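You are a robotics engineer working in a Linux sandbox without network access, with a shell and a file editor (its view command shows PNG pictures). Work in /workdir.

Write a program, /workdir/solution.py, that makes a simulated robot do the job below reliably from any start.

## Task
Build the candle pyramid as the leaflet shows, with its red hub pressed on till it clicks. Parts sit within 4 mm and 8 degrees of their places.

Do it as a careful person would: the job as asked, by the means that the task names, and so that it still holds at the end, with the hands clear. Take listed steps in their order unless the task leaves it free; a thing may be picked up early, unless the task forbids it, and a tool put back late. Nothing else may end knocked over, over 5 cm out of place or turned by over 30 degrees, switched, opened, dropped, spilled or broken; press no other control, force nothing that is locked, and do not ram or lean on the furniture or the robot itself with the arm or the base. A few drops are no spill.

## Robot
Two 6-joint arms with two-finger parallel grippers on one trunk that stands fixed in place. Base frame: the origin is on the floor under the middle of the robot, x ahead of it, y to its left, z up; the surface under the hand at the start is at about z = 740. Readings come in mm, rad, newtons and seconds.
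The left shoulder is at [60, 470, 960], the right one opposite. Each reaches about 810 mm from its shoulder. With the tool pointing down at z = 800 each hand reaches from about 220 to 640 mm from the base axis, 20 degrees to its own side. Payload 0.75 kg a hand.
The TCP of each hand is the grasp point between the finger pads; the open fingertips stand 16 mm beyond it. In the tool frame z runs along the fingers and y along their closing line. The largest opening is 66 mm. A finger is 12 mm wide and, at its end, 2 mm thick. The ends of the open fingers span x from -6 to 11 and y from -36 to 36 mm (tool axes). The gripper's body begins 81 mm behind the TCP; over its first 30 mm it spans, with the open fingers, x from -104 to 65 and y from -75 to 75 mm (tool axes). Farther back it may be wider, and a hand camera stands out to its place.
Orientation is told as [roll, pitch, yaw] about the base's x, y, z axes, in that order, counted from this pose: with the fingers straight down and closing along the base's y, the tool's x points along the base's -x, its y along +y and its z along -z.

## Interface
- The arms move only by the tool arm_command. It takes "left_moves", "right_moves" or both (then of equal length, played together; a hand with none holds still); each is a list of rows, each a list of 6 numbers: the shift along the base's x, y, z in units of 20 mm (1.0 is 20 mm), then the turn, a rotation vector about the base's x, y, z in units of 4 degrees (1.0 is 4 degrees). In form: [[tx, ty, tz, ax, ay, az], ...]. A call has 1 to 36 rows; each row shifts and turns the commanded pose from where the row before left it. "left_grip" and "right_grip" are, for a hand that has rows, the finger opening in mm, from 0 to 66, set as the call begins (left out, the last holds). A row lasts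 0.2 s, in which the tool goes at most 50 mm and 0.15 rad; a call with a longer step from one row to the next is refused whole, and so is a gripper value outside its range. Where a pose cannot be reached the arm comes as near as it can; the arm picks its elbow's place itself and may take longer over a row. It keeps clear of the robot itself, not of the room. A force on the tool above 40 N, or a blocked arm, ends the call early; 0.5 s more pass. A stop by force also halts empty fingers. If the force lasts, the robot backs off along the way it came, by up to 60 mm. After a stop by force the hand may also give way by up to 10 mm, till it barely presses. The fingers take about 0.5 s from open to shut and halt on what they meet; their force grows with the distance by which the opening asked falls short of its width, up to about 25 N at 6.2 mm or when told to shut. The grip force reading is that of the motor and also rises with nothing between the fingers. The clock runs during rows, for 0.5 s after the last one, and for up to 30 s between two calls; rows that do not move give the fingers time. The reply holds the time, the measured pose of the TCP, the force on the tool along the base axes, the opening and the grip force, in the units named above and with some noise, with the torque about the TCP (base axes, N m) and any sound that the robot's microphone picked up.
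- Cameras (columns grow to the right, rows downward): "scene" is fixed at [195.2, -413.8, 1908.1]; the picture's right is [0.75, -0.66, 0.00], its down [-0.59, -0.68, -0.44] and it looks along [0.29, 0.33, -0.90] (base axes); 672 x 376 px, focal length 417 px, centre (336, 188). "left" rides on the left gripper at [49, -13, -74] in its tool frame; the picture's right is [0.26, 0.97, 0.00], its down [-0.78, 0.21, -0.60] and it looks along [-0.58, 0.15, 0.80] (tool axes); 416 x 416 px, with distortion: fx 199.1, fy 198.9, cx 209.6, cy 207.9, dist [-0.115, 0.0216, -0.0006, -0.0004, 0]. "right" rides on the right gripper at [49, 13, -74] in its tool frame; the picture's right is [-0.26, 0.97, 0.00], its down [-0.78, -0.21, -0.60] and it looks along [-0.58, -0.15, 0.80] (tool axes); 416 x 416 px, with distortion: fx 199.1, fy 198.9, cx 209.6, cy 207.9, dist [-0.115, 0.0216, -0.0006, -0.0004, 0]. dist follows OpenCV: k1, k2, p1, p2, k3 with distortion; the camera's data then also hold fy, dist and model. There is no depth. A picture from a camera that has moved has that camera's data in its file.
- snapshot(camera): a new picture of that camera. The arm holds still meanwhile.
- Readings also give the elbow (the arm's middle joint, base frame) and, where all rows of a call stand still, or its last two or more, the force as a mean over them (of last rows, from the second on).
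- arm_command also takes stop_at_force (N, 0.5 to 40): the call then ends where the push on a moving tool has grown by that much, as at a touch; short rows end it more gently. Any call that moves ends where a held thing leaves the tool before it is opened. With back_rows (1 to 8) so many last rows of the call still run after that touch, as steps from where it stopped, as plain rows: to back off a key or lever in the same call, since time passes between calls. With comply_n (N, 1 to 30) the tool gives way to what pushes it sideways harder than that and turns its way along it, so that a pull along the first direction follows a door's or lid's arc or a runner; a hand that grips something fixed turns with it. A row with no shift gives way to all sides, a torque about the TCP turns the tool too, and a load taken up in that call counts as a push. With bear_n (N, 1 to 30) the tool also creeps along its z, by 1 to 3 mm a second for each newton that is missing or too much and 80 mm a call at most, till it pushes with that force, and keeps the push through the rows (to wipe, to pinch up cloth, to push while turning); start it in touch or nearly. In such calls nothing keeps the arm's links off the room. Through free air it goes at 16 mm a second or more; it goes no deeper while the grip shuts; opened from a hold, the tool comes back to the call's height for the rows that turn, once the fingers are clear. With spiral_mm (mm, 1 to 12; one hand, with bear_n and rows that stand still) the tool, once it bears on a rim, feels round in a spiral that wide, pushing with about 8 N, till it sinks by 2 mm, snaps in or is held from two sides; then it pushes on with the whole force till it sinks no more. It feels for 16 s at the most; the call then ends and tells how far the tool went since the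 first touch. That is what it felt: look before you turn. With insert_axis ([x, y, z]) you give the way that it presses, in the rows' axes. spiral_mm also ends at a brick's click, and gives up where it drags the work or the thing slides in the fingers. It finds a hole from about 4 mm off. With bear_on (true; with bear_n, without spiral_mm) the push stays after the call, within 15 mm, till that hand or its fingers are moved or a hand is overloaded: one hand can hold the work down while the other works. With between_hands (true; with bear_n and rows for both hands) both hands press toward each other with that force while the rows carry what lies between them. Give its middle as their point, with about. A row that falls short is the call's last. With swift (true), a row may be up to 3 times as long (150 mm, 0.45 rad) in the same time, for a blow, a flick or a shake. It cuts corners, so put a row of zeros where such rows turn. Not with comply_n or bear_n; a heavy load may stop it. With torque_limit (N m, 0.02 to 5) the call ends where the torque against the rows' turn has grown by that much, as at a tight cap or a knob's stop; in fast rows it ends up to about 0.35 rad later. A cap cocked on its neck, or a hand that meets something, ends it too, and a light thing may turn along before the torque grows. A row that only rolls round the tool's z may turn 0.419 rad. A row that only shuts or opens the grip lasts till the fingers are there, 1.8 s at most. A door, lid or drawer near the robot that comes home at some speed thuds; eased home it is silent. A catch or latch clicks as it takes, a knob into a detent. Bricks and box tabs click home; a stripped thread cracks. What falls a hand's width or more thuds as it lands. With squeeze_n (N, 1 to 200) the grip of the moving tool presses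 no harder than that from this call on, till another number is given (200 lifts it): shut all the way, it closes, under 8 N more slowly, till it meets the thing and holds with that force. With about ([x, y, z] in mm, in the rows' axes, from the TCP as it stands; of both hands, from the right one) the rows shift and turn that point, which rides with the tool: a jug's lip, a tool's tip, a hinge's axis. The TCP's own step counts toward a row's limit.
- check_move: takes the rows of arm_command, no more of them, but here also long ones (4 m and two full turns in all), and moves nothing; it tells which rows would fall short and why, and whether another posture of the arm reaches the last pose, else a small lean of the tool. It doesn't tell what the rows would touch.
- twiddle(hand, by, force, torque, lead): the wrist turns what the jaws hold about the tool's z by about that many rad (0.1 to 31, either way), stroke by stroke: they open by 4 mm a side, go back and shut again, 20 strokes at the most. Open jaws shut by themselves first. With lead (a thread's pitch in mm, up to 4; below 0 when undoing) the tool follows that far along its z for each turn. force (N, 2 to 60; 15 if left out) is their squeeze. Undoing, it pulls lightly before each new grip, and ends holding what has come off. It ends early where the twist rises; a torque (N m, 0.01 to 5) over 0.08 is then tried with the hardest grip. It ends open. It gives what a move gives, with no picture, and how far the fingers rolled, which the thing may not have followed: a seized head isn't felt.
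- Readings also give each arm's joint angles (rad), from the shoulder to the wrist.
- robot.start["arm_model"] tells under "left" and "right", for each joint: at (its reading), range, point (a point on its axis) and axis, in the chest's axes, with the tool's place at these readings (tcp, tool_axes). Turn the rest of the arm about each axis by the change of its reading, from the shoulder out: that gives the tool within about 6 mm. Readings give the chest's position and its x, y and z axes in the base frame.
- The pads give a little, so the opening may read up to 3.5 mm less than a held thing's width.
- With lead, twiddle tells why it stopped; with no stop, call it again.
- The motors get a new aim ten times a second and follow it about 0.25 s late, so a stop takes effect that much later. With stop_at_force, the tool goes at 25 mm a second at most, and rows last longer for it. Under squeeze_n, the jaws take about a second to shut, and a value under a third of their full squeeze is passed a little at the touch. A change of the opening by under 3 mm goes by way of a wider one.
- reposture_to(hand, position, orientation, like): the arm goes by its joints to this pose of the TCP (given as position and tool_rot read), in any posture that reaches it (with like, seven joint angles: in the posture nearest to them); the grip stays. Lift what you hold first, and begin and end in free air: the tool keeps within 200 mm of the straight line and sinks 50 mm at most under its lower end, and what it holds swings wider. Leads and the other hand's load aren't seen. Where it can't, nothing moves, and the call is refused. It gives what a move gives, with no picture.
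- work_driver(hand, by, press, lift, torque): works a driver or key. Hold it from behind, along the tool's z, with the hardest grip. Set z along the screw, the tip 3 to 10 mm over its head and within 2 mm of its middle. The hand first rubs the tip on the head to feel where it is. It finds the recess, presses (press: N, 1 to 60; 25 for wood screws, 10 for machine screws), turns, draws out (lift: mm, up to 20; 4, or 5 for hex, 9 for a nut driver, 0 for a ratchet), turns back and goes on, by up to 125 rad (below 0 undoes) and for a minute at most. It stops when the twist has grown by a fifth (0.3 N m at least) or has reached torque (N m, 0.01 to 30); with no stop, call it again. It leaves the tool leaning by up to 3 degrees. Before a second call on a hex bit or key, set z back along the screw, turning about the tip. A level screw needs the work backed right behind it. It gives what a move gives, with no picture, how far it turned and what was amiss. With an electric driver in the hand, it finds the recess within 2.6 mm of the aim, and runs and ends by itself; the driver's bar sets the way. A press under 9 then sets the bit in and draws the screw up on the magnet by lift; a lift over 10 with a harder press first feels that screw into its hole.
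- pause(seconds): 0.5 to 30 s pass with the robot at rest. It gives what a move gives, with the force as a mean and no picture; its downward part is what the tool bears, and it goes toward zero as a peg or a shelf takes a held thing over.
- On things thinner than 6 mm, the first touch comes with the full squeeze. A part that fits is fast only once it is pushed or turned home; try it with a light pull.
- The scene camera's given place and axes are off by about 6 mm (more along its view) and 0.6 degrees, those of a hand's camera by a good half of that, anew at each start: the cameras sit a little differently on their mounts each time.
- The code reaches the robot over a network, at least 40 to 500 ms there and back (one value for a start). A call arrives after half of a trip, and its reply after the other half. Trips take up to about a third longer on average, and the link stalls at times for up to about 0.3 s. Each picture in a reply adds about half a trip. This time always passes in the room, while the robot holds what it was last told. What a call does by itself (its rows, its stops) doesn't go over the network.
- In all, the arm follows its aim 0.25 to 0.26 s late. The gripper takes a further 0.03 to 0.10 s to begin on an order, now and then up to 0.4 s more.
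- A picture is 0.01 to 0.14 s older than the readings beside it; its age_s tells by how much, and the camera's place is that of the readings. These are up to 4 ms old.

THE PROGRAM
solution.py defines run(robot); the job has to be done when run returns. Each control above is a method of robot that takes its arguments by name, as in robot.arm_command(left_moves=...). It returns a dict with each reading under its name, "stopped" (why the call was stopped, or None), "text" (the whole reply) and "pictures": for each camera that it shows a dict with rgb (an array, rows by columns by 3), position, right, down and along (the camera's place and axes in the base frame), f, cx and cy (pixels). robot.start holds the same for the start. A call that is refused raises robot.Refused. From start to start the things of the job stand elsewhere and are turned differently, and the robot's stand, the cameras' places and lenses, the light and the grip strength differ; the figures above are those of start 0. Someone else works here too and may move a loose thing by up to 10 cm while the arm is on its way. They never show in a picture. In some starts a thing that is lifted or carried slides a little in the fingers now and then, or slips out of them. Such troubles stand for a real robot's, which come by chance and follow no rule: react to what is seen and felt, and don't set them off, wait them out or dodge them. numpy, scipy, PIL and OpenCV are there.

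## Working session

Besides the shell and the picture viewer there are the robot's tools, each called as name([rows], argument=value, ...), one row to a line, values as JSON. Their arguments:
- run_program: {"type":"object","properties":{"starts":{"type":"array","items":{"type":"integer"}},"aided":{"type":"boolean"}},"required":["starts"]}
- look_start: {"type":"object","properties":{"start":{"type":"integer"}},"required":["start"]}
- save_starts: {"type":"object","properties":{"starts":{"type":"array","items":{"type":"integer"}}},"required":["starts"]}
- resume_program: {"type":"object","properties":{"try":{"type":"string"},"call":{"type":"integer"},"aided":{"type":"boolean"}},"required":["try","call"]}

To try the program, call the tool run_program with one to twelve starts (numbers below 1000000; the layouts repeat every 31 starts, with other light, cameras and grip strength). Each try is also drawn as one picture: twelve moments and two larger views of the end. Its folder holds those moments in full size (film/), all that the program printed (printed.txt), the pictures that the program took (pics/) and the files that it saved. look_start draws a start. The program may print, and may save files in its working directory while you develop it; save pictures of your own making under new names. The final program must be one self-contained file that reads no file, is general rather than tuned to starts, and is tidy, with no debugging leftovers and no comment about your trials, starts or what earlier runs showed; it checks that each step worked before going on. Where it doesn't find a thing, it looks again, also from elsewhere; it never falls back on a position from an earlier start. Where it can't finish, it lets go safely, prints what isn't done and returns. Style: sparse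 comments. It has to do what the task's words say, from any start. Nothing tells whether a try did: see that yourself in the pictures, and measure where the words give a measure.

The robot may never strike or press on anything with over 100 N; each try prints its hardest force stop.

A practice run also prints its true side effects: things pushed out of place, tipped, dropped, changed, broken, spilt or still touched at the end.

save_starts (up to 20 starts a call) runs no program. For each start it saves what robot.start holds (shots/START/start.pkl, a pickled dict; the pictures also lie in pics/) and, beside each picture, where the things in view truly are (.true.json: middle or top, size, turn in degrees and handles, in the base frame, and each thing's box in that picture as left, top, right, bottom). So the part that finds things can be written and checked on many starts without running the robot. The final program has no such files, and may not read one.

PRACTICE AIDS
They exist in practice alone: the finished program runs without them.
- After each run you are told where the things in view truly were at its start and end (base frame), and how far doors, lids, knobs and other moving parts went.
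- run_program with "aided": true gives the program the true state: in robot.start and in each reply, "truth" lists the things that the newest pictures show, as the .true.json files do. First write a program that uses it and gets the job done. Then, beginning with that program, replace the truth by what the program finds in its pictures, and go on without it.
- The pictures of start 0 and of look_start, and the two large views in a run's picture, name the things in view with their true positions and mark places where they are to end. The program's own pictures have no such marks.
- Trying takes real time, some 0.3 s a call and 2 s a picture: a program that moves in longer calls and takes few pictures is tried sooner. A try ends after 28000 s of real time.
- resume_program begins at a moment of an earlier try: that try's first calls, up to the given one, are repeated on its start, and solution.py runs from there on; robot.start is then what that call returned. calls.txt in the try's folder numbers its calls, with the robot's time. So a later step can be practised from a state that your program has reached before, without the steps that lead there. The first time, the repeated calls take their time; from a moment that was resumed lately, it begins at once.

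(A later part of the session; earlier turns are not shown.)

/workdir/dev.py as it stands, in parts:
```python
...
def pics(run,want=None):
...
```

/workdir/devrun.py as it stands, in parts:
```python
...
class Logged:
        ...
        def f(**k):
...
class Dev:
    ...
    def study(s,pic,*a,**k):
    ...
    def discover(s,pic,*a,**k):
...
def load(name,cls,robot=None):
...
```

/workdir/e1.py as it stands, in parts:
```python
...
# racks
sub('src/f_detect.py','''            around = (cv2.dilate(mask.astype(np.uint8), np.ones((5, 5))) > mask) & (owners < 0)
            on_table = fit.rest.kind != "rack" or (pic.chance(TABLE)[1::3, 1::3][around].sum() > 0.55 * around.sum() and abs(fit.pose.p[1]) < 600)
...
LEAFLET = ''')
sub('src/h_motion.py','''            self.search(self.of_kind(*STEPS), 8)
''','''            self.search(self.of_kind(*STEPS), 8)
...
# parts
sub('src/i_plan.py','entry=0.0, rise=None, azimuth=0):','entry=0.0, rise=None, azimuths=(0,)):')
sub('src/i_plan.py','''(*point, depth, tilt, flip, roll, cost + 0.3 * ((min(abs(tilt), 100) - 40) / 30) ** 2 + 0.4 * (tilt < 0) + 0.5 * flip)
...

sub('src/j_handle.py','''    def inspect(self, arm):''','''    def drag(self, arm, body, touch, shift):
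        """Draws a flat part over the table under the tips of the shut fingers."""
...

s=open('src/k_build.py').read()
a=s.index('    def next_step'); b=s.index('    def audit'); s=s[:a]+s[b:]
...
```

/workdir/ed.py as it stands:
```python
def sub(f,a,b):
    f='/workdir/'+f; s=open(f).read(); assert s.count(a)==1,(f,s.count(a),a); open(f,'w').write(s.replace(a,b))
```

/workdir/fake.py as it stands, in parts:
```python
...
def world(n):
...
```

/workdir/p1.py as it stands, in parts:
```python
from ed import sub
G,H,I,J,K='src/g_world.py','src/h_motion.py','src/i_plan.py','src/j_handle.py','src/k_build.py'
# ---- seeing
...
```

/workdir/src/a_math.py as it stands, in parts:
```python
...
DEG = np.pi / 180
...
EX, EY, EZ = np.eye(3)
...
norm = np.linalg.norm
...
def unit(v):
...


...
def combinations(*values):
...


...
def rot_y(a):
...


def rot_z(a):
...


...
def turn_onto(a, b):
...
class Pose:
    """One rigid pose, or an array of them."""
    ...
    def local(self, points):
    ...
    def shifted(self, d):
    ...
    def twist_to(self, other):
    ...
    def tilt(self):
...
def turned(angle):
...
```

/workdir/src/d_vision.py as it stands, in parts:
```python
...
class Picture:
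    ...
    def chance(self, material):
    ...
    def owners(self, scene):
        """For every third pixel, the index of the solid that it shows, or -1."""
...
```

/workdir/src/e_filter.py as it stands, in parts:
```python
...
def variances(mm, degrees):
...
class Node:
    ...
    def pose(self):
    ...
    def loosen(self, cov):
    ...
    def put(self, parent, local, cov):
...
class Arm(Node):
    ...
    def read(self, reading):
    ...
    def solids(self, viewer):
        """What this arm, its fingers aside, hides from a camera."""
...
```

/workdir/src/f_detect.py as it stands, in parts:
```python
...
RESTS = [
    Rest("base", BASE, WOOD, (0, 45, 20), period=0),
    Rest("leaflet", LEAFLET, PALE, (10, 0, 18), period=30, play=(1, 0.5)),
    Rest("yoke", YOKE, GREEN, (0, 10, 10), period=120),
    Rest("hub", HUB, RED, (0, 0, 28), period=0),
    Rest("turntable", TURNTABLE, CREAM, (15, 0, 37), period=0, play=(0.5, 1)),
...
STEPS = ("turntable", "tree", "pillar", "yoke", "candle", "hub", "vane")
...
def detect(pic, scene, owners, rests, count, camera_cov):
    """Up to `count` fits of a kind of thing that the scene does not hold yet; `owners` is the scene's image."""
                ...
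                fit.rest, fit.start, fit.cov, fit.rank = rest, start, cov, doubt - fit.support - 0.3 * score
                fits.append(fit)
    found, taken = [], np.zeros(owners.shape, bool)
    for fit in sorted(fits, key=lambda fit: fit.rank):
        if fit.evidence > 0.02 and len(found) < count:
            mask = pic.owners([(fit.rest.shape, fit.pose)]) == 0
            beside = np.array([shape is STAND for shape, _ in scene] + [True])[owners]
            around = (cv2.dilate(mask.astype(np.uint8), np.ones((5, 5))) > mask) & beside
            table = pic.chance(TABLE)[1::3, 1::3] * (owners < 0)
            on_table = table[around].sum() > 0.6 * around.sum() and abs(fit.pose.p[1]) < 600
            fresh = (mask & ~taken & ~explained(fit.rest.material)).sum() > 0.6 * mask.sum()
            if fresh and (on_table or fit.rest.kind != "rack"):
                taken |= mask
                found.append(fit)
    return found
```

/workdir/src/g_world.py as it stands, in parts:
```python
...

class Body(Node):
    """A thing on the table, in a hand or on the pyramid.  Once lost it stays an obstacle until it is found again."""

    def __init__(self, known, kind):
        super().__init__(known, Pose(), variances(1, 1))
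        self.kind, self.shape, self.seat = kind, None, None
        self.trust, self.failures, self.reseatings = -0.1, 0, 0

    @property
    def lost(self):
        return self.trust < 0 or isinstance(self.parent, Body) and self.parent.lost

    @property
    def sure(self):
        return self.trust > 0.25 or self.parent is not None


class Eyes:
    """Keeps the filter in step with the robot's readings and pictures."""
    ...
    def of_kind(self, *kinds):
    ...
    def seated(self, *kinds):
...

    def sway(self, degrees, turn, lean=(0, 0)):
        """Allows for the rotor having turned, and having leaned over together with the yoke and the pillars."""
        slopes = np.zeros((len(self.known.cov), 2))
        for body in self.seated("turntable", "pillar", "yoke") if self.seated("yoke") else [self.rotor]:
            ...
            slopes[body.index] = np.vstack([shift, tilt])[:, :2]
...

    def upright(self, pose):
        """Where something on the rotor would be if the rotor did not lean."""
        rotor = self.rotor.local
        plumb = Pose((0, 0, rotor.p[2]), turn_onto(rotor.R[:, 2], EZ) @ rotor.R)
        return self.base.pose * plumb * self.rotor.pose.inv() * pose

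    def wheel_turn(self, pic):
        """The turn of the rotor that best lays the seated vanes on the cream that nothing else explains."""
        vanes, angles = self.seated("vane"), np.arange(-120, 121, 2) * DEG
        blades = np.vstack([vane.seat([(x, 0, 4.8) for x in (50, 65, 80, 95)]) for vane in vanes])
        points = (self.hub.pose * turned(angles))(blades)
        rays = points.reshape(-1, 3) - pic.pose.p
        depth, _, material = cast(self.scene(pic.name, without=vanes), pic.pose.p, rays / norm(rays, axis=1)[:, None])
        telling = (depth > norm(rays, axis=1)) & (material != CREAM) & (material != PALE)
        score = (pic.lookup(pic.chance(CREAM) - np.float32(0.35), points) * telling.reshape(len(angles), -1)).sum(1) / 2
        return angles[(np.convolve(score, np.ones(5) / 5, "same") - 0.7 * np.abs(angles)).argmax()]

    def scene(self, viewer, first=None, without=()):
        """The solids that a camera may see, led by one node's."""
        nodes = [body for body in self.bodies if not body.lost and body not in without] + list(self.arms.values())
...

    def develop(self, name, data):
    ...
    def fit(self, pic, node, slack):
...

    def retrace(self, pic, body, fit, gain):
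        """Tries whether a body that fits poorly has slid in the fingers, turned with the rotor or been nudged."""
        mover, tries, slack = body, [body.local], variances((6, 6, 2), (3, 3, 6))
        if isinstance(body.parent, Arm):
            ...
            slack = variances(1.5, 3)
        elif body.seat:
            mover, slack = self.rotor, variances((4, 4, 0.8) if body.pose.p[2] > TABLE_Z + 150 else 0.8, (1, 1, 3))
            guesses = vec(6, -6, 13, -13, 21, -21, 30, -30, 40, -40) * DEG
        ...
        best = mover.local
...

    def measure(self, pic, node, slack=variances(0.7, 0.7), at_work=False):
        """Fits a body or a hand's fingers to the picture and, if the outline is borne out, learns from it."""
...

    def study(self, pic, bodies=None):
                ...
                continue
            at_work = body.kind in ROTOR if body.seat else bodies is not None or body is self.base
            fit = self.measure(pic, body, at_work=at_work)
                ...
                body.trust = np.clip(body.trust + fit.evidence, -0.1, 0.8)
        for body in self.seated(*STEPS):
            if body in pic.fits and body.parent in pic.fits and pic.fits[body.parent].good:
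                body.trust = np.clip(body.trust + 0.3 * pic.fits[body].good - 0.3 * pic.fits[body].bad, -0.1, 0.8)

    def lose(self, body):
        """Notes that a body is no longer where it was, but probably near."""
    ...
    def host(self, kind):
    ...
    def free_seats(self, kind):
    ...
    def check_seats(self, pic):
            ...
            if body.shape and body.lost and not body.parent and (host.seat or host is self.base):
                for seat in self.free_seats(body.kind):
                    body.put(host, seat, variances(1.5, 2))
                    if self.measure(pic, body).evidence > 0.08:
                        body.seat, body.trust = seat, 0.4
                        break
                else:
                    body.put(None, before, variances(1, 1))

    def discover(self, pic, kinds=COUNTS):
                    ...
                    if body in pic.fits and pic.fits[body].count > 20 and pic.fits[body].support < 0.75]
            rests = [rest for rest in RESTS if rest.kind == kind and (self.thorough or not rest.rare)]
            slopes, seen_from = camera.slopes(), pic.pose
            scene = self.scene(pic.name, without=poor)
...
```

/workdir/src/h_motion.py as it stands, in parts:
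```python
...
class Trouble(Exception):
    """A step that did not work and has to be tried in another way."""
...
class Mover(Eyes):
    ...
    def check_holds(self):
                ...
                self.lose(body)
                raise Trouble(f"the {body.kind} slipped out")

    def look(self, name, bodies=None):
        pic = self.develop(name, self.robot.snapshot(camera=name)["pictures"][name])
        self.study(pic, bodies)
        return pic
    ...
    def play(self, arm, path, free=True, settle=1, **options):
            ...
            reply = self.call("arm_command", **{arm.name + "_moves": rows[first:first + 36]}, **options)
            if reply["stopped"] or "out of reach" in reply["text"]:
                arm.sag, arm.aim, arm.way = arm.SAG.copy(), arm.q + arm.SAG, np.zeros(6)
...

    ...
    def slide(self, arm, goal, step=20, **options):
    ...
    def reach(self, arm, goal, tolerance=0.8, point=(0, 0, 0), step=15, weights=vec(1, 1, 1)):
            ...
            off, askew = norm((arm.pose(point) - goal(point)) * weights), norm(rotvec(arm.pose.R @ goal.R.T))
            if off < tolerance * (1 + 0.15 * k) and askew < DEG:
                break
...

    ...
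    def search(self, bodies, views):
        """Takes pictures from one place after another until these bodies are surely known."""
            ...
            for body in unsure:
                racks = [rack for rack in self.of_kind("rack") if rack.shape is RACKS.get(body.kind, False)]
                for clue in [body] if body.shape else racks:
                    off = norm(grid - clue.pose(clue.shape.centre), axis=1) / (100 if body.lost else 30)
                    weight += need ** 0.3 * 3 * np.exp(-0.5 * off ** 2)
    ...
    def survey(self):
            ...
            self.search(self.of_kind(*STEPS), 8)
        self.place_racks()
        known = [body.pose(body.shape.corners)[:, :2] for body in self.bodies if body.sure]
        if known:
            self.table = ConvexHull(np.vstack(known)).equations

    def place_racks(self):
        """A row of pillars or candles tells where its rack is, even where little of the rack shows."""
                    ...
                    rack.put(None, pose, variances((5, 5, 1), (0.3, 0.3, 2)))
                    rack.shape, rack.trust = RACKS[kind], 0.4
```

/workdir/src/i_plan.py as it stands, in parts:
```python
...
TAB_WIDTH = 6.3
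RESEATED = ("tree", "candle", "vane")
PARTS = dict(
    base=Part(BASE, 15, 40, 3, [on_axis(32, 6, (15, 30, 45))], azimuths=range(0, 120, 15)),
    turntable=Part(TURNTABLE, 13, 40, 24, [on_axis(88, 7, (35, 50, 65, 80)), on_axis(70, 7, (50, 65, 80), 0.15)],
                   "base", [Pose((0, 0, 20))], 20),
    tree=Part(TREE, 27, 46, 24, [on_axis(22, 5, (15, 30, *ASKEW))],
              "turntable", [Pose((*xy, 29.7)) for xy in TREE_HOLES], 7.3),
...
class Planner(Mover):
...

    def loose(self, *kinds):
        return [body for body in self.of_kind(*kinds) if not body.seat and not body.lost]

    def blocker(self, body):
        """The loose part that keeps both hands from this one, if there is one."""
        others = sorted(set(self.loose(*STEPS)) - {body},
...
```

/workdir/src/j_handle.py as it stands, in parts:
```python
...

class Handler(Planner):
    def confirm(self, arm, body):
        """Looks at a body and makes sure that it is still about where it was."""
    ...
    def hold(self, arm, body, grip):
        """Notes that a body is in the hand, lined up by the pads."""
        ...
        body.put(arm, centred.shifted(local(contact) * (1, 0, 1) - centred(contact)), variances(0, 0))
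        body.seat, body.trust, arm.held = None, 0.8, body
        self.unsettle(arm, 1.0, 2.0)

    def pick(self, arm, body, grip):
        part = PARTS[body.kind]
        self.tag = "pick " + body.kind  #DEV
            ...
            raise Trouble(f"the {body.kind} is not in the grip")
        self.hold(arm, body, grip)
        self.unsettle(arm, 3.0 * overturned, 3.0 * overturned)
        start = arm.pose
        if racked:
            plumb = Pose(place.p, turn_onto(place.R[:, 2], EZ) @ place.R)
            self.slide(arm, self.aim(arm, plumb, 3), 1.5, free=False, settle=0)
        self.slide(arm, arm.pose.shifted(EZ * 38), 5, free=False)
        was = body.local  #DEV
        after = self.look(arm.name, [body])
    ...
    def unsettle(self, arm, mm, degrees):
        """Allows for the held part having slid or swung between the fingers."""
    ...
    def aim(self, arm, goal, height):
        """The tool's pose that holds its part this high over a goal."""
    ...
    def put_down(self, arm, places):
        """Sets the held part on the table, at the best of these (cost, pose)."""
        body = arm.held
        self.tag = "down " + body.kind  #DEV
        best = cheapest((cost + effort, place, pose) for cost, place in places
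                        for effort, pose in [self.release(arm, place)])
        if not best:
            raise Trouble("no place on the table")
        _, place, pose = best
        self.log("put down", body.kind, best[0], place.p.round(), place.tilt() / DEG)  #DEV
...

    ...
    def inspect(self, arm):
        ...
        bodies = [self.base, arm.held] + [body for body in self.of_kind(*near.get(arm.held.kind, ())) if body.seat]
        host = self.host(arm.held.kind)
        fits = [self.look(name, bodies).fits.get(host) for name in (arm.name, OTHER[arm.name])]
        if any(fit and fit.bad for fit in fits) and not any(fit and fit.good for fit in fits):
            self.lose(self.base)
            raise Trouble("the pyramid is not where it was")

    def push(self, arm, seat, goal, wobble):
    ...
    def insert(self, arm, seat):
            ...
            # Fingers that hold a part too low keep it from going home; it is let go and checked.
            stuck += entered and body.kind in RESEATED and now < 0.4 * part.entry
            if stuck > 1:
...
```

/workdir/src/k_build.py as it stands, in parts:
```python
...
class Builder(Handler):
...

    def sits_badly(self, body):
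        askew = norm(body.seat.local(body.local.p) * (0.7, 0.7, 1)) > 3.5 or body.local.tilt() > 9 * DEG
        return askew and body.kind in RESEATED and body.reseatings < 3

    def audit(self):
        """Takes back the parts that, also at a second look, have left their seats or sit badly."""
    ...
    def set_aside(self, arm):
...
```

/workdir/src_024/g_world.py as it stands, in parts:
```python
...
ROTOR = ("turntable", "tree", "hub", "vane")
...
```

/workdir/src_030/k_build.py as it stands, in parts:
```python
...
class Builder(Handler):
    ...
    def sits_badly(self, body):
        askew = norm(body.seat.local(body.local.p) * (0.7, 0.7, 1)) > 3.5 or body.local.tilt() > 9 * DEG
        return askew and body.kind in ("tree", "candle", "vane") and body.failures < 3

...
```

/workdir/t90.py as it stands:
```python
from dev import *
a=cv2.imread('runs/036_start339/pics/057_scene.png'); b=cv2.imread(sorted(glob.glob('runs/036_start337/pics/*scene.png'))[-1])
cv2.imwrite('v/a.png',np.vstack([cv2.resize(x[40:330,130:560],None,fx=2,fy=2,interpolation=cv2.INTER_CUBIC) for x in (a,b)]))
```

```bash
cd /workdir; cp -r src src_036; cat > fixE.py <<'E'
from ed import sub
sub('src/f_detect.py','''            table = pic.chance(TABLE)[1::3, 1::3] * (owners < 0)
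''','''            # Beside the dark stand, a strip of floor looks like a rack in its shadow.
            grounds = (TABLE, BLACK, CREAM) if fit.pose.p[0] > STAND_EDGE[0] + 100 else (TABLE,)
            table = sum(map(pic.chance, grounds))[1::3, 1::3] * (owners < 0)
''')
sub('src/h_motion.py','''                racks = [rack for rack in self.of_kind("rack") if rack.shape is RACKS.get(body.kind, False)]
                for clue in [body] if body.shape else racks:
''','''                clues = [rack for rack in self.of_kind("rack") if rack.shape is RACKS.get(body.kind, False)]
                if body.kind == "rack":
                    clues = [vane for vane in self.of_kind("vane") if vane.sure and vane.pose.tilt() < 8 * DEG]
                for clue in [body] if body.shape else clues:
''')
sub('src/h_motion.py','''        self.place_racks()
        known''','''        self.place_racks()
        self.search(self.of_kind("rack"), 5)
        known''')
E
python fixE.py; ls shots | wc -l; ls shots/$(ls shots | head -1) shots/$(ls shots | head -1)/pics; cat > t93.py <<'E'
from devrun import *
for run in ('036_start339','036_start337'):
  for p in pics(run):
    if p.i<5: continue
    scene=[(s,x) for k,s,x,l,par in p.bodies if s and not l and k not in('rack',)+('vane',)*(p.i<8)]+p.solids[-4:]+[(STAND,Pose())]
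    F=detect(p,scene,p.owners(scene),[r for r in RESTS if r.kind=='rack'],3,variances(3,.5))
    print(p.i,p.name,[(RESTS.index(f.rest),*f.pose.p[:2].round().astype(int).tolist(),round(float(f.evidence),2)) for f in F])
E
python t93.py; python -c "
import json,glob
t=json.load(open(glob.glob('/workdir/shots/*/pics/*scene.true.json')[0])); t=t.get('things',t) if isinstance(t,dict) else t
print([x['name'] for x in t])"
```

```text
31
shots/0:
pics
start.pkl
world.pkl

shots/0/pics:
000_left.json
000_left.png
000_left.true.json
000_right.json
000_right.png
000_right.true.json
000_scene.json
000_scene.png
000_scene.true.json
5 scene []
7 left [(8, 475, 190, 0.34)]
10 right [(6, 514, -374, 0.35)]
13 right [(8, 475, 191, 0.31)]
15 left [(8, 477, 185, 0.38)]
17 left [(7, 311, 238, 0.12)]
19 right [(6, 515, -375, 0.36)]
21 left [(8, 476, 190, 0.36), (7, 310, 234, 0.35)]
23 right []
25 right [(6, 514, -374, 0.38)]
28 left [(7, 310, 229, 0.37)]
30 right [(7, 309, 229, 0.36)]
32 left [(8, 478, 188, 0.35), (8, 486, -367, 0.19)]
34 right [(6, 515, -375, 0.37)]
36 left []
38 right [(6, 515, -375, 0.36)]
40 left [(8, 475, 190, 0.37)]
43 scene [(7, 309, 233, 0.38)]
5 scene [(7, 258, 260, 0.38)]
7 left [(8, 421, 254, 0.34)]
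10 right [(6, 534, -347, 0.33), (8, 417, 246, 0.34)]
13 left [(8, 417, 253, 0.38)]
15 right [(6, 532, -344, 0.38)]
17 left [(8, 418, 253, 0.36)]
19 right [(6, 534, -343, 0.38)]
22 scene [(7, 252, 259, 0.37)]
['pyramid base', 'turntable', 'little fir tree', 'pyramid candle', 'little fir tree', 'pyramid candle', 'little fir tree', 'pyramid candle', 'turned pillar', 'turned pillar', 'turned pillar', 'three-armed yoke', 'pyramid vane', 'pyramid vane', 'pyramid vane', 'pyramid vane']
```

```bash
cd /workdir; cat > t94.py <<'E'
from devrun import *
for n in range(31):
    st=pickle.load(open(f'shots/{n}/start.pkl','rb')); W=pickle.load(open(f'shots/{n}/world.pkl','rb'))
    E=Eyes(type('R',(),dict(start=st)))
    out=[]
    for name in ('scene','left','right'):
        p=E.develop(name,st['pictures'][name]); E.study(p); E.discover(p,LANDMARKS)
    if n==0: print(type(W),str(W)[:300])
    print(n,[([k[0] for k in RACKS if RACKS[k] is b.shape][0],*b.pose.p[:2].round().astype(int).tolist(),round(float(b.trust),1)) for b in E.of_kind('rack') if b.shape], '|', [tuple(np.round(w[2][0][:2] if isinstance(w[2],tuple) else w[2][:2]).astype(int).tolist()) for w in W if w[0]=='rack'])
E
timeout 500 python t94.py 2>&1 | cut -c1-200
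```

```text
<class 'list'> [('base', 0, (array([483.05,   1.9 , 739.79]), array([[ 0.82, -0.58,  0.  ],
       [ 0.58,  0.82,  0.  ],
       [-0.  ,  0.  ,  1.  ]]))), ('leaflet', 1, (array([696.49, -76.89, 744.39]), array([[ 1.  ,  0.03,  0.01],
       [-0.03,  1.  ,  0.01],
       [-0.01, -0.01,  1.  ]]))), ('yoke', 2, (arr
0 [('c', 308, 299, 0.4), ('v', 463, 290, 0.4)] | [(526, -317), (314, 301), (468, 288)]
1 [('v', 518, 191, 0.7), ('v', 582, 574, 0.2), ('c', 352, 148, 0.7)] | [(351, 148), (517, 193), (586, -427)]
2 [('c', 245, 178, 0.8), ('p', 485, -382, 0.6), ('v', 437, 232, 0.6)] | [(254, 183), (445, 236), (493, -379)]
3 [('p', 416, -279, 0.6), ('v', 360, 307, 0.2)] | [(191, 235), (366, 300), (426, -277)]
4 [('c', 286, -4, 0.4), ('p', 468, 91, 0.0), ('p', 549, -475, 0.3)] | [(469, 93), (288, 8), (558, -461)]
5 [('p', 488, -442, 0.4)] | [(231, 140), (420, 143), (491, -438)]
6 [('c', 230, 348, 0.5), ('v', 408, 339, 0.6)] | [(237, 351), (414, 341), (478, -232)]
7 [('c', 235, 101, 0.8), ('v', 413, 132, 0.6), ('p', 469, -419, 0.3)] | [(239, 106), (417, 137), (473, -414)]
8 [('c', 237, 117, 0.5), ('v', 409, 131, 0.3), ('p', 479, -470, 0.2)] | [(247, 124), (419, 136), (482, -467)]
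9 [('p', 454, -281, 0.4), ('v', 421, 293, 0.3)] | [(234, 268), (418, 286), (446, -286)]
10 [('v', 524, 263, 0.2), ('c', 358, 288, 0.2)] | [(356, 288), (526, 300), (590, -333)]
11 [('c', 283, 199, 0.1), ('v', 497, 182, 0.3)] | [(272, 204), (484, 218), (577, -332)]
12 [('v', 458, 184, 0.8), ('c', 313, 179, 0.6)] | [(320, 181), (464, 187), (542, -393)]
13 [('c', 317, 129, 0.8)] | [(318, 129), (465, 189), (539, -392)]
14 [('p', 493, -397, 0.7), ('v', 419, 184, 0.7)] | [(420, 189), (230, 156), (491, -393)]
15 [('c', 327, 185, 0.7), ('v', 468, 187, 0.4)] | [(333, 188), (473, 188), (0, 0)]
16 [('v', 426, 238, 0.8)] | [(256, 226), (424, 237), (478, -339)]
17 [('v', 464, 182, 0.7), ('c', 285, 217, 0.6)] | [(469, 191), (289, 229), (558, -397)]
18 [('v', 363, 287, 0.8), ('p', 425, -253, 0.3)] | [(365, 289), (425, -253), (0, 0)]
19 [('p', 433, -393, 0.6), ('v', 354, 197, 0.5)] | [(236, 191), (435, -398), (360, 193)]
20 [('c', 306, 315, 0.1)] | [(306, 324), (455, 260), (533, -319)]
21 [('v', 413, 235, 0.8)] | [(241, 244), (416, 239), (582, -314)]
22 [('c', 289, 229, 0.4), ('v', 471, 201, 0.2), ('p', 201, -221, 0.3)] | [(467, 242), (595, -307), (286, 236)]
23 [('c', 284, 282, 0.4), ('p', 565, -327, 0.1), ('v', 474, 269, 0.6)] | [(289, 290), (483, 267), (555, -322)]
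24 [('v', 370, 306, 0.8)] | [(207, 254), (378, 305), (498, -300)]
25 [('v', 364, 134, 0.4), ('p', 438, -480, 0.2)] | [(447, -475), (201, 145), (372, 140)]
26 [('v', 419, 300, 0.3)] | [(261, 320), (419, 292), (561, -298)]
27 [('c', 251, 252, 0.6), ('p', 532, -346, 0.5), ('v', 415, 250, 0.5)] | [(256, 262), (421, 256), (534, -343)]
28 [('v', 470, 241, 0.5), ('c', 304, 245, 0.5)] | [(590, -393), (209, -321), (469, 242)]
29 [('c', 307, 230, 0.3)] | [(306, 231), (208, -43), (471, 187)]
30 [('v', 370, 337, 0.7), ('p', 410, -296, 0.4)] | [(375, 333), (409, -299), (214, 328)]
```

```bash
cd /workdir; cat > fixE.py <<'E'
from ed import sub
sub('src/f_detect.py','''            # Beside the dark stand, a strip of floor looks like a rack in its shadow.
            grounds = (TABLE, BLACK, CREAM) if fit.pose.p[0] > STAND_EDGE[0] + 100 else (TABLE,)
            table = sum(map(pic.chance, grounds))[1::3, 1::3] * (owners < 0)
''','''            # Near the table's edges, a strip of floor looks like a rack in its shadow.
            midway = fit.pose.p[0] > STAND_EDGE[0] + 100 and abs(fit.pose.p[1]) < 450
            table = sum(map(pic.chance, (TABLE, BLACK, CREAM) if midway else [TABLE]))[1::3, 1::3] * (owners < 0)
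''')
sub('src/h_motion.py','''                    rack.shape, rack.trust = RACKS[kind], 0.4
''','''                    rack.shape, rack.trust = RACKS[kind], 0.4
                for other in self.of_kind("rack"):
                    if other is not rack and other.shape is rack.shape:
                        other.shape, other.trust = RACKS["vane"], -0.1
                        other.loosen(variances((20, 20, 0), 0))
''')
sub('src/g_world.py','''            rests = [rest for rest in RESTS if rest.kind == kind and (self.thorough or not rest.rare)]
''','''            taken = [rack.shape for rack in self.of_kind("rack") if rack.sure]
            rests = [rest for rest in RESTS
                     if rest.kind == kind and rest.shape not in taken and (self.thorough or not rest.rare)]
''')
# C: the wheel's count
sub('src/g_world.py','''    def scene(self, viewer, first=None, without=()):
''','''    def miscounted(self, pic):
        """If a vane shows in a slot that should be free, turns the rotor by the sixths that explain most."""
        def seen(bodies):
            return sum(max(self.fit(pic, body, variances(1.2, 2)).evidence, -0.05) for body in bodies)

        spread = self.known.spread(self.cameras[pic.name], self.hub) + variances(1.2, 2)
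        slots = [self.hub.pose * seat for seat in self.free_seats("vane")]
        slots = [slot for slot in slots if all(norm(slot.p - vane.pose.p) > 20 for vane in self.loose("vane"))]
        if not any(Fit(pic, [(VANE, slot), *self.scene(pic.name)], 0, spread).evidence > 0.1 for slot in slots):
            return False
        riders, tries, scores = self.seated("tree", "vane"), self.rotor.local * turned(np.arange(6) * np.pi / 3), []
        for self.rotor.local in tries:
            scores.append(seen(riders) + 0.15 * (not scores))
        self.rotor.local = tries[np.argmax(scores)]
        self.log("sixths", np.round(scores, 2).tolist())  #DEV
        for body in riders if np.argmax(scores) else ():
            body.put(body.parent, body.seat, variances(1, 1.5))
            body.trust = 0.4
        return np.argmax(scores) > 0

    def scene(self, viewer, first=None, without=()):
''')
sub('src/g_world.py','''    def sway(self, degrees, turn, lean=(0, 0)):
''','''    def loose(self, *kinds):
        return [body for body in self.of_kind(*kinds) if not body.seat and not body.lost]

    def sway(self, degrees, turn, lean=(0, 0)):
''')
sub('src/i_plan.py','''    def loose(self, *kinds):
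        return [body for body in self.of_kind(*kinds) if not body.seat and not body.lost]

''','')
sub('src/g_world.py','''        for body in self.seated(*STEPS):
            if body in pic.fits and body.parent''','''        if self.seated("vane") and self.hub in pic.fits and self.miscounted(pic):
            return
        for body in self.seated(*STEPS):
            if body in pic.fits and body.parent''')
# D: leaning parts
sub('src/g_world.py','''        """Tries whether a body that fits poorly has slid in the fingers, turned with the rotor or been nudged."""
''','''        """Tries whether a body that fits poorly has slid in the fingers, tipped, turned with the rotor or been nudged."""
''')
sub('src/g_world.py','''        elif body.seat:
            mover, slack''','''        elif body.kind in LEANS and body.seat and body.parent in pic.fits and pic.fits[body.parent].support > 0.68:
            azimuth, tilt = combinations(np.arange(8) * np.pi / 4, LEANS[body.kind] * DEG)
            tries += [body.seat, *(body.seat * Pose(np.outer(tilt, 8 * EZ), rot_z(azimuth) @ rot_y(tilt) @ rot_z(-azimuth)))]
            slack = variances(1.5, LEANS[body.kind][0] / 3)
        elif body.kind == "pillar" and body.seat:
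            return fit
        elif body.seat:
            mover, slack''')
E
python fixE.py; sed -n '/^class Pose/,/^def turned/p' src/a_math.py; grep -h "retraced tree" runs/03[24]_*/out.txt | wc -l;  grep -h "retraced tree" runs/03[24]_*/out.txt | head -20
```

```text
class Pose:
    """One rigid pose, or an array of them."""
    __slots__ = ("p", "R")

    def __init__(self, p=(0, 0, 0), R=None):
        self.p = np.array(p, float)
        self.R = np.eye(3) if R is None else R
        if self.p.ndim > 1 or self.R.ndim > 2:
            count = np.broadcast_shapes(self.p.shape[:-1], self.R.shape[:-2])
            self.p, self.R = np.broadcast_to(self.p, count + (3,)), np.broadcast_to(self.R, count + (3, 3))

    def __mul__(self, other):
        return Pose(self.p + (self.R @ other.p[..., None])[..., 0], self.R @ other.R)

    def __getitem__(self, index):
        return Pose(self.p[index], self.R[index])

    def __call__(self, points):
        origin = self.p[..., None, :] if self.p.ndim > 1 else self.p
        return np.asarray(points, float) @ self.R.swapaxes(-1, -2) + origin

    def flat(self):
        return Pose(self.p.reshape(-1, 3), self.R.reshape(-1, 3, 3))

    def inv(self):
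        return Pose(-(self.p[..., None, :] @ self.R)[..., 0, :], self.R.swapaxes(-1, -2))

    def local(self, points):
        return (np.asarray(points, float) - self.p) @ self.R

    def shifted(self, d):
        return Pose(self.p + d, self.R)

    def moved(self, twist):
        return Pose(self.p + twist[:3], rot(twist[3:]) @ self.R)

    def twist_to(self, other):
        return np.concatenate([other.p - self.p, rotvec(other.R @ self.R.T)])

    def tilt(self):
        return angle_between(self.R[:, 2], EZ)


def backed(distance):
    return Pose((0, 0, -distance))


def turned(angle):
7
1204 retraced tree [ 0.    0.    2.67  0.   -8.    0.  ] [-0.1  -0.01  1.14  3.57  2.89  1.1 ] 38 0.42 0.72
263 retraced tree [ 0.    0.    0.    0.04 -0.24 -6.  ] [ 0.95  0.24  0.88 -6.16 13.93 -1.09] 38 0.39 0.86
313 retraced tree [0.   0.   0.   0.14 0.23 5.99] [ 2.67 -0.84 -0.19  0.01 -0.01 -0.36] 69 0.03 1.02
166 retraced tree [0.   0.   0.   0.02 0.02 6.  ] [ 3.75 -1.89  0.04  0.3   0.09  1.18] 67 0.01 1.01
155 retraced tree [-6.35  0.    6.38  0.    0.    0.  ] [-1.03 -0.29  1.68 -4.32 -1.15  0.01] 70 0.4 0.66
532 retraced tree [ 0.  0.  0. -0.  0. -6.] [-1.27 -3.89 -0.7   2.39 -1.17  0.29] 42 0.07 0.78
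244 retraced tree [  0.     0.     0.     0.43   0.36 -12.99] [ 1.92  0.53 -0.01 -0.52 -0.58  0.28] 74 0.01 0.96
```

```bash
cd /workdir; cat > fixE.py <<'E'
from ed import sub
s=open('src/g_world.py').read()
a=s.index('    def retrace('); b=s.index('    def measure(')
s=s[:a]+'''    def explanations(self, pic, body):
        """Ways in which a body may have moved, each as (the node that moved, poses to try for it, their slack)."""
        if isinstance(body.parent, Arm):
            slides = [0, -4, 4, -9, 9, -15, 15] + list(range(-23, -70, -8)) * body.slid
            tries = [body.local * Pose((0, 0, slide)) for slide in slides]
            tries += [Pose(PAD, rot_y(angle * DEG)) * Pose(-PAD) * body.local for angle in (-8, 8, -18, 18, -30, 30)]
            yield body, tries, variances(1.5, 3)
        elif not body.seat:
            yield body, [body.local], variances((6, 6, 2), (3, 3, 6))
        elif body.kind in ROTOR:
            guesses = vec(6, -6, 13, -13, 21, -21, 30, -30, 40, -40) * DEG
            angles = vec(0, self.wheel_turn(pic)) if self.seated("vane") else guesses
            slack = variances((4, 4, 0.8) if body.pose.p[2] > TABLE_Z + 150 else 0.8, (1, 1, 3))
            yield self.rotor, self.rotor.local * turned(angles), slack
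        if body.seat and body.kind in TIPPINGS and not self.covered(body):
            azimuth, tilt = combinations(np.arange(8) * np.pi / 4, TIPPINGS[body.kind] * DEG)
            tipped = Pose(np.outer(tilt, 8 * EZ), rot_z(azimuth) @ rot_y(tilt) @ rot_z(-azimuth))
            yield body, [body.seat, *body.seat * tipped], variances(1.5, TIPPINGS[body.kind][0] / 3)

    def retrace(self, pic, body, fit, gain):
        """Tries whether a body that fits poorly has slid in the fingers, been nudged, turned or tipped."""
        first, bar, best = fit, max(fit.support + gain, 0.62), None
        for mover, tries, slack in self.explanations(pic, body):
            before = mover.local
            bar += 0.08 * bool(best)
            for mover.local in tries:
                other = self.fit(pic, body, slack)
                if other.support > bar and other.count > max(0.7 * first.count, 30):
                    fit, bar, best = other, other.support + 0.02, (mover, mover.local, slack)
            mover.local = before
        if best:
            self.log("retraced", body.kind, best[0].kind, best[0].local.twist_to(best[1]), first.count, first.support, bar)  #DEV
            mover, mover.local, slack = best
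            if mover is self.rotor and body.seat:
                self.sway(1.5, 6)
            else:
                mover.loosen(slack)
        return fit

'''+s[b:]
open('src/g_world.py','w').write(s)
sub('src/g_world.py','''class Body(Node):''','''TIPPINGS = dict(tree=vec(14, 27), pillar=vec(6.5))


class Body(Node):''')
sub('src/g_world.py','''        self.kind, self.shape, self.seat = kind, None, None
''','''        self.kind, self.shape, self.seat, self.slid = kind, None, None, False
''')
sub('src/g_world.py','''    def sway(self, degrees, turn, lean=(0, 0)):
''','''    def covered(self, body):
        """Whether a later part keeps this one in its seat."""
        return bool(self.seated(dict(pillar="yoke", yoke="hub").get(body.kind)))

    def sway(self, degrees, turn, lean=(0, 0)):
''')
sub('src/g_world.py','''            at_work = body.kind in ROTOR if body.seat''','''            at_work = body.kind in (*ROTOR, *TIPPINGS) if body.seat''')
sub('src/g_world.py','''                for seat in self.free_seats(body.kind):
                    body.put(host, seat, variances(1.5, 2))
                    if self.measure(pic, body).evidence > 0.08:
                        body.seat, body.trust = seat, 0.4
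                        break
                else:
                    body.put(None, before, variances(1, 1))
''','''                for body.seat in self.free_seats(body.kind):
                    body.put(host, body.seat, variances(1.5, 2))
                    if self.measure(pic, body, at_work=body.kind in TIPPINGS).evidence > 0.08:
                        body.trust = 0.4
                        break
                else:
                    body.put(None, before, variances(1, 1))
                    body.seat = None
''')
# E: sliding
sub('src/h_motion.py','''                raise Trouble(f"the {body.kind} slipped out")
''','''                raise Trouble(f"the {body.kind} slipped out")
            if arm.slipping:
                arm.held_width, body.slid = arm.width, True
                raise Trouble(f"the {body.kind} slid in the fingers")
''')
sub('src/h_motion.py','''            if reply["stopped"] or "out of reach" in reply["text"]:''','''            if reply["stopped"] or "out of reach" in reply["text"] or arm.slipping:''')
# F
sub('src/h_motion.py','''            if off < tolerance * (1 + 0.15 * k) and askew < DEG:''','''            if off < tolerance * (1 + 0.15 * k) and askew < DEG or k and arm.pressing:''')
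E
python fixE.py; sed -n '/^class Arm/,$p' src/e_filter.py
```

```text
class Arm(Node):
    """The tool's true pose: the read joint angles plus offsets, on a stand of its own, plus a small drift."""
    DRIFT, SAG = variances(0.8, 0.15), vec(0, -0.004, -0.015, 0, 0, 0)

    def __init__(self, known, name, reading):
        self.name, self.sign = name, -1 if name == "left" else 1
        self.shoulder = vec(60, -470 * self.sign, 960)
        self.offsets, self.drift = np.zeros(6), np.zeros(6)
        self.q = self.joints_in(reading)
        cov = np.diag(np.concatenate([(vec(1, 1.2, 1.2, 2.5, 2.5, 2.5) * DEG) ** 2, np.diag(self.DRIFT)]))
        super().__init__(known, None, cov, Node(known, Pose(self.shoulder), variances(5, 0.35)))
        self.camera = Node(known, MOUNTS[name], variances(3, 0.35), self)
        self.held, self.balked = None, []
        self.ready = self.inverse(Pose((330, -500 * self.sign, 1080), tool_axes(0.0, 0.2)))
        # The command leads each joint by its sag, and by its friction in the direction of travel.
        self.sag, self.friction = self.SAG.copy(), vec(0.005, 0.014, 0.008, 0.002, 0.003, 0.002)
        self.lead_cov = np.tile(np.diag([0.008, 0.002]) ** 2, (3, 1, 1))
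        self.aim, self.way = self.q + self.sag, np.zeros(6)
        self.command = Pose(self.read_pose(self.aim).p, DOWN)
        self.read(reading)

    def links(self, q):
        """Joint frames, elbow, wrist and tool, from the shoulder."""
        q = np.moveaxis(q, -1, 0)
        frames = [rot_z(self.sign * q[0])]
        for axis, angle in ((1, q[1]), (1, q[2]), (2, self.sign * q[3]), (1, q[4]), (2, self.sign * q[5])):
            frames.append(frames[-1] @ spin(axis, angle))
        elbow = frames[1] @ UPPER_ARM
        wrist = elbow + frames[2][..., 2] * FOREARM
        return frames, elbow, wrist, Pose(wrist + frames[5][..., 2] * HAND, frames[5])

    def read_pose(self, q):
        return self.links(q)[3].shifted(self.shoulder)

    def inverse(self, pose):
        x, y, z = np.moveaxis(pose.p - pose.R[..., 2] * HAND - self.shoulder, -1, 0)
        r, upper, kink = np.hypot(x, y), norm(UPPER_ARM), np.arctan2(UPPER_ARM[0], UPPER_ARM[2])
        bend = np.arccos(np.clip((r * r + z * z - upper ** 2 - FOREARM ** 2) / (2 * upper * FOREARM), -1, 1))
        swing = np.arctan2(y, x)
        lean = np.arctan2(r, z) - np.arctan2(FOREARM * np.sin(bend), upper + FOREARM * np.cos(bend)) - kink
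        M = (rot_z(swing) @ rot_y(lean + bend + kink)).swapaxes(-1, -2) @ pose.R
        return np.stack([self.sign * swing, lean, bend + kink, self.sign * np.arctan2(M[..., 1, 2], M[..., 0, 2]),
                         np.arccos(np.clip(M[..., 2, 2], -1, 1)),
                         self.sign * np.arctan2(M[..., 2, 1], -M[..., 2, 0])], -1)

    def solve(self, pose):
        """The joint readings at which the tool truly has this pose."""
        return self.inverse((self.parent.pose.inv() * pose).moved(-self.drift).shifted(self.shoulder)) - self.offsets

    def pose_at(self, q):
        return self.parent.pose * self.links(q + self.offsets)[3].moved(self.drift)

    def joints_in(self, reading):
        return np.delete(reading[self.name + "_joint angles"], 2)

    def read(self, reading):
        q = self.joints_in(reading)
        keep = np.exp(-norm(q - self.q) - 0.05 * (q != self.q).any())
        rows, cov = slice(self.index.start + 6, self.index.stop), self.known.cov
        cov[rows] *= keep
        cov[:, rows] *= keep
        cov[rows, rows] += (1.003 - keep ** 2) * self.DRIFT
        self.q, self.drift = q, self.drift * keep
        self.width = reading[self.name + "_width"]
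        self.force = np.array(reading[self.name + "_wrist_force"])  #DEV
        self.pressing = reading[self.name + "_wrist_force"][2] > 10
        self.correct(np.zeros(12))

    def correct(self, change):
        self.offsets, self.drift = self.offsets + change[:6], self.drift + change[6:]
        self.local = self.links(self.q + self.offsets)[3].moved(self.drift)

    def own_slopes(self):
        frames, elbow, wrist, tool = self.links(self.q + self.offsets)
        axes = np.array([R[:, k] * (self.sign if k == 2 else 1) for R, k in zip(frames, (2, 1, 1, 2, 1, 2))])
        pivots = np.array([0 * elbow, 0 * elbow, elbow, wrist, wrist, wrist])
        return np.hstack([np.hstack([np.cross(axes, tool.p - pivots), axes]).T, np.eye(6)])

    @property
    def shape(self):
        return fingers(self.width)

    def solids(self, viewer):
        """What this arm, its fingers aside, hides from a camera."""
        frames, elbow, _, _ = self.links(self.q + self.offsets)
        solids = [(hand_body(self.width), self.pose)]
        if viewer != self.name:
            solids += [(CAMERA_BODY, self.pose), (UPPER_LINK, self.parent.pose * Pose(R=frames[1])),
                       (LOWER_LINK, self.parent.pose * Pose(elbow, frames[2]))]
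        return solids

    def balls(self, q, width, load=None):
        """Centres and radii of balls that cover the arm, the hand and its load (shape, pose in the tool)."""
        _, elbow, wrist, tool = self.links(q + self.offsets)
        hand = hand_balls(width)
        if load:
            skin = load[1](load[0].skin)
            hand = np.vstack([hand, np.hstack([skin, np.ones((len(skin), 1))])])
        upper, fore = np.linspace(0.7, 1, 3)[:, None], np.linspace(0.15, 1, 7)[:, None]
        elbow, wrist = elbow[:, None], wrist[:, None]
        centres = np.concatenate([elbow * upper, elbow + (wrist - elbow) * fore, tool(hand[:, :3])], 1)
        return self.parent.pose(centres), np.concatenate([[55] * 3, [44] * 7, hand[:, 3]])

    def settled(self):
        """Joint angles that give the read place of the tool, or of the part it holds, at the commanded wrist angles.

        The robot solves a command's position exactly but its orientation only roughly, so the readings of single
        joints say little about their lag.
        """
        q = self.aim - self.sag - self.way * self.friction
        tip = self.held.local.p if self.held else np.zeros(3)
        slopes = lever(self.local.R @ tip)[:3] @ self.own_slopes()[:, :3]
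        for _ in range(2):
            q[:3] += np.linalg.solve(slopes, self.read_pose(self.q)(tip) - self.read_pose(q)(tip))
        return q

    def rows(self, path):
        """Command rows that take the joints along a path of readings."""
        rows, at = [], self.settled()
        for q in path:
            way = np.sign(q - at) * (np.abs(q - at) > 0.0008)
            at = np.where(way != 0, q, at)
            self.aim = np.where(way != 0, q + self.sag + way * self.friction, self.aim)
            self.way = np.where(way != 0, way, self.way)
            twist = self.command.twist_to(self.read_pose(self.aim))
            count = int(max(norm(twist[:3]) / 48, norm(twist[3:]) / 0.145)) + 1
            rows += [twist / count / np.repeat([20, 4 * DEG], 3)] * count
            self.command = self.command.moved(twist)
        return rows

    def learn_lead(self, before):
        """After a free move: corrects the reckoned command, and the large joints' sag and friction."""
        now = self.settled()
        askew = self.read_pose(now).twist_to(self.read_pose(self.q))[3:]
        self.command = Pose(self.command.p, rot(0.2 * np.clip(askew, -3 * DEG, 3 * DEG)) @ self.command.R)
        travel = norm((now - before)[1:5])
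        for j, cov in enumerate(self.lead_cov):
            cov += np.diag([0.0008 ** 2 + (0.012 * travel) ** 2, 0.0002 ** 2 + (0.002 * travel) ** 2])
            beyond = self.aim[j] - now[j] - self.sag[j]
            moved = (now[j] - before[j]) * self.way[j] > 0.003
            if moved or abs(beyond) > self.friction[j]:
                slope = vec(1, self.way[j] if moved else np.sign(beyond))
                gain = cov @ slope / (slope @ cov @ slope + 0.0015 ** 2)
                change = gain * (beyond - slope[1] * self.friction[j])
                self.sag[j] += change[0]
                self.friction[j] = np.clip(self.friction[j] + change[1], 0.001, 0.025)
                cov -= np.outer(gain, slope @ cov)
```

```bash
cd /workdir; cat > fixE.py <<'E'
from ed import sub
sub('src/e_filter.py','''        self.held, self.balked = None, []
''','''        self.held, self.held_width, self.balked = None, 0.0, []
''')
sub('src/e_filter.py','''    def solids(self, viewer):''','''    @property
    def slipping(self):
        return bool(self.held) and abs(self.width - self.held_width) > 3

    def solids(self, viewer):''')
sub('src/j_handle.py','''        body.seat, body.trust, arm.held = None, 0.8, body
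''','''        body.seat, body.trust, body.slid = None, 0.8, False
        arm.held, arm.held_width = body, arm.width
''')
sub('src/j_handle.py','''        host = self.host(arm.held.kind)
        fits = [self.look(name, bodies).fits.get(host) for name in (arm.name, OTHER[arm.name])]
        if any(fit and fit.bad for fit in fits) and not any(fit and fit.good for fit in fits):
            self.lose(self.base)
            raise Trouble("the pyramid is not where it was")
''','''        rotor = self.rotor.local
        pics = [self.look(name, bodies) for name in (arm.name, OTHER[arm.name])]
        if astray(self.host(arm.held.kind), pics):
            self.lose(self.base)
            raise Trouble("the pyramid is not where it was")
        if astray(arm.held, pics):
            arm.held.slid = True
            raise Trouble(f"the {arm.held.kind} slid in the fingers")
        if self.seated("vane") and norm(rotor.twist_to(self.rotor.local)[3:]) > 25 * DEG:
            raise Trouble("the wheel has turned")
        if arm.held.kind == "yoke" and any(map(self.sits_badly, self.seated("pillar"))):
            raise Trouble("a pillar leans")
''')
sub('src/j_handle.py','''class Handler(Planner):
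''','''def astray(body, pics):
    """Whether the pictures show that a body is not where it is thought to be."""
    fits = [pic.fits[body] for pic in pics if body in pic.fits]
    return any(fit.bad for fit in fits) and not any(fit.good for fit in fits)


class Handler(Planner):
    def sits_badly(self, body):
        if body.kind not in TILT_LIMITS or self.covered(body) or body.reseatings > 2:
            return False
        weights = (0.25, 0.25, 1) if body.kind == "yoke" else (0.7, 0.7, 1)
        return norm(body.seat.local(body.local.p) * weights) > 3.5 or body.local.tilt() > TILT_LIMITS[body.kind] * DEG

''')
sub('src/k_build.py','''    def sits_badly(self, body):
        askew = norm(body.seat.local(body.local.p) * (0.7, 0.7, 1)) > 3.5 or body.local.tilt() > 9 * DEG
        return askew and body.kind in RESEATED and body.reseatings < 3

''','')
sub('src/i_plan.py','''RESEATED = ("tree", "candle", "vane")
''','''TILT_LIMITS = dict(tree=9, pillar=3.5, yoke=5.5, candle=9, vane=9)
''')
sub('src/j_handle.py','''body.kind in RESEATED and''','''body.kind in ("tree", "candle", "vane") and''')
sub('src/k_build.py','''        body = arm.held
        if body is self.base:
            return self.set_aside(arm)
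''','''        body = arm.held
        if body.slid:
            self.unsettle(arm, 2, 3)
            self.look(arm.name, [body])
        if body is self.base:
            return self.set_aside(arm)
''')
sub('src/j_handle.py','''        self.hold(arm, body, grip)
        self.unsettle(arm, 3.0 * overturned, 3.0 * overturned)
        start = arm.pose
        if racked:
            plumb = Pose(place.p, turn_onto(place.R[:, 2], EZ) @ place.R)
            self.slide(arm, self.aim(arm, plumb, 3), 1.5, free=False, settle=0)
        self.slide(arm, arm.pose.shifted(EZ * 38), 5, free=False)
''','''        start, pegged = arm.pose, racked or body.parent
        self.hold(arm, body, grip)
        self.unsettle(arm, 3.0 * overturned, 3.0 * overturned)
        if pegged:
            self.draw_out(arm, place, self.inward(body.kind, place) * racked)
        else:
            self.slide(arm, start.shifted(EZ * 38), 5, free=False)
''')
sub('src/j_handle.py','''    def pick(self, arm, body, grip):
''','''    def inward(self, kind, place):
        """A slight lean toward the middle of a part's rack, with which its peg does not bind and lift the rack."""
        leans = [rack.pose.R @ np.clip(rack.pose.local(place.p) * (-0.1, -0.1, 0), -1.5, 1.5) * DEG
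                 for rack in self.loose("rack") if rack.shape is RACKS.get(kind)]
        return leans[0] if leans else np.zeros(3)

    def draw_out(self, arm, place, lean):
        """Rights the held part and lifts it out of its hole."""
        righted = Pose(place.p, turn_onto(place.R[:, 2], unit(EZ + lean)) @ place.R)
        first, last = (15, PARTS["yoke"].rise) if arm.held.kind == "yoke" else (3, 40)
        self.slide(arm, self.aim(arm, righted, first), 1.5, free=False, settle=0)
        self.slide(arm, self.aim(arm, righted, last), 5, free=False)

    def pick(self, arm, body, grip):
''')
E
python fixE.py; cat t84.py | head -40; python t84.py 2>&1 | tail -30 | cut -c1-200
```

```text
from devrun import *
rows=[]
for run in sorted(glob.glob('runs/0[1-3]*_start*')):
    if not os.path.exists(run+'/log.pks'): continue
    P=[e for e in stream(run[5:]) if e[0]=='pic']
    for (_,i,a),(_,j,b) in zip(P,P[1:]):
        for k,(x,y) in enumerate(zip(a['bodies'],b['bodies'])):
            if x[0] in RACKS and x[4] is None and y[4] in HANDS and Pose(*x[2]).tilt()<8*DEG:
                p=Pose(*x[2]); q=Pose(*y[2])
                rk=[Pose(*r[2]) for r in a['bodies'] if r[0]=='rack' and r[1] is not None and norm(r[2][0]-p.p)<150 and abs(Pose(*r[2]).local(p.p)[1])<30]
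                if not rk: continue
                c=(rk[0].p-p.p)*(1,1,0); u=rk[0].R[:,0]*np.sign(rk[0].R[:,0]@c); v=cross(EZ,u); v*=np.sign(v[0])
                rows.append((x[0],run[5:],j,round(c@u),round(c@v),round(p.R[:,2]@u/DEG,1),round(p.R[:,2]@v/DEG,1),round(q.R[:,2]@u/DEG,1),round(q.R[:,2]@v/DEG,1),round(wrap(heading(q.R[:,0])-heading(p.R[:,0]))/DEG,1)))
for kind in RACKS:
    R=[r for r in rows if r[0]==kind]; A=np.array([r[3:] for r in R],float); print(kind,len(R),'mean',A.mean(0).round(1),'sd',A.std(0).round(1))
    for r in sorted(R,key=lambda r:r[7])[:6]: print('  ',*r)
    for r in sorted(R,key=lambda r:r[8])[:3]: print('  p',*r)
for r in rows:
    if '340' in r[1] and r[0]=='vane': print(*r)
print(sorted(r[3] for r in rows if r[0]=='vane'))
   pillar 030_start234 584 101 0 -0.4 0.3 -2.0 1.2 1.2
   pillar 034_start354 282 57 1 -0.5 0.3 -1.8 0.2 0.8
   pillar 023_start1 77 11 1 0.0 0.2 -1.7 0.8 2.5
   pillar 024_start0 162 101 1 -0.3 0.2 -1.7 0.5 1.9
   pillar 030_start224 316 101 1 0.1 0.1 -1.6 1.3 0.6
  p pillar 030_start246 322 100 3 -0.1 0.2 -0.4 -1.2 2.2
  p pillar 024_start24 128 11 0 0.2 0.0 0.1 -1.0 1.9
  p pillar 032_start256 278 57 1 -0.1 0.1 -0.3 -0.8 0.9
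candle 132 mean [80.1 -0.2  0.   0.2 -0.5 -0.1 -1.3] sd [36.8  1.8  0.7  0.4  1.3  1.4  2.4]
   candle 030_start236 500 35 -1 0.0 0.4 -4.9 3.0 -1.5
   candle 029_start188 365 126 0 -1.5 1.4 -3.9 3.3 0.5
   candle 034_start352 464 37 0 -0.2 0.2 -3.4 0.0 1.9
   candle 024_start2 274 38 -1 -0.4 0.2 -2.8 0.5 1.1
   candle 029_start188 432 82 0 -0.5 0.4 -2.8 3.2 -3.8
   candle 029_start189 435 37 -1 -0.3 0.2 -2.7 0.8 0.6
  p candle 034_start340 460 125 1 -0.8 2.2 0.5 -5.5 0.1
  p candle 034_start340 555 80 -1 -0.9 1.4 -1.0 -4.8 2.0
  p candle 030_start221 359 124 0 -0.2 0.0 2.0 -3.0 -1.6
vane 103 mean [67.1 12.7  0.5  1.  -0.2 -0.1 -0.4] sd [42.   2.3  2.7  0.6  1.4  1.1  1. ]
   vane 024_start24 502 26 14 -0.3 -0.1 -5.0 -4.1 -3.2
   vane 029_start195 708 26 13 -2.2 0.2 -3.3 2.9 -6.1
   vane 029_start194 675 26 13 -2.6 0.4 -3.2 -0.3 -1.6
   vane 029_start200 505 76 12 -2.0 0.8 -3.1 -0.2 0.0
   vane 029_start186 630 75 12 -2.6 0.0 -2.6 -0.1 0.1
   vane 029_start197 690 27 13 -3.1 1.4 -2.3 0.5 0.2
  p vane 034_start340 798 26 12 -2.3 0.1 -0.8 -5.0 0.9
  p vane 024_start24 502 26 14 -0.3 -0.1 -5.0 -4.1 -3.2
  p vane 032_start263 64 124 13 3.6 0.5 0.2 -3.1 0.2
vane 034_start340 798 26 12 -2.3 0.1 -0.8 -5.0 0.9
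[22, 22, 23, 23, 23, 23, 23, 24, 24, 24, 24, 24, 24, 24, 25, 25, 25, 25, 25, 25, 25, 25, 25, 25, 25, 25, 25, 26, 26, 26, 26, 26, 26, 26, 26, 26, 26, 26, 26, 27, 27, 27, 27, 27, 27, 27, 73, 73, 73, 74,
```

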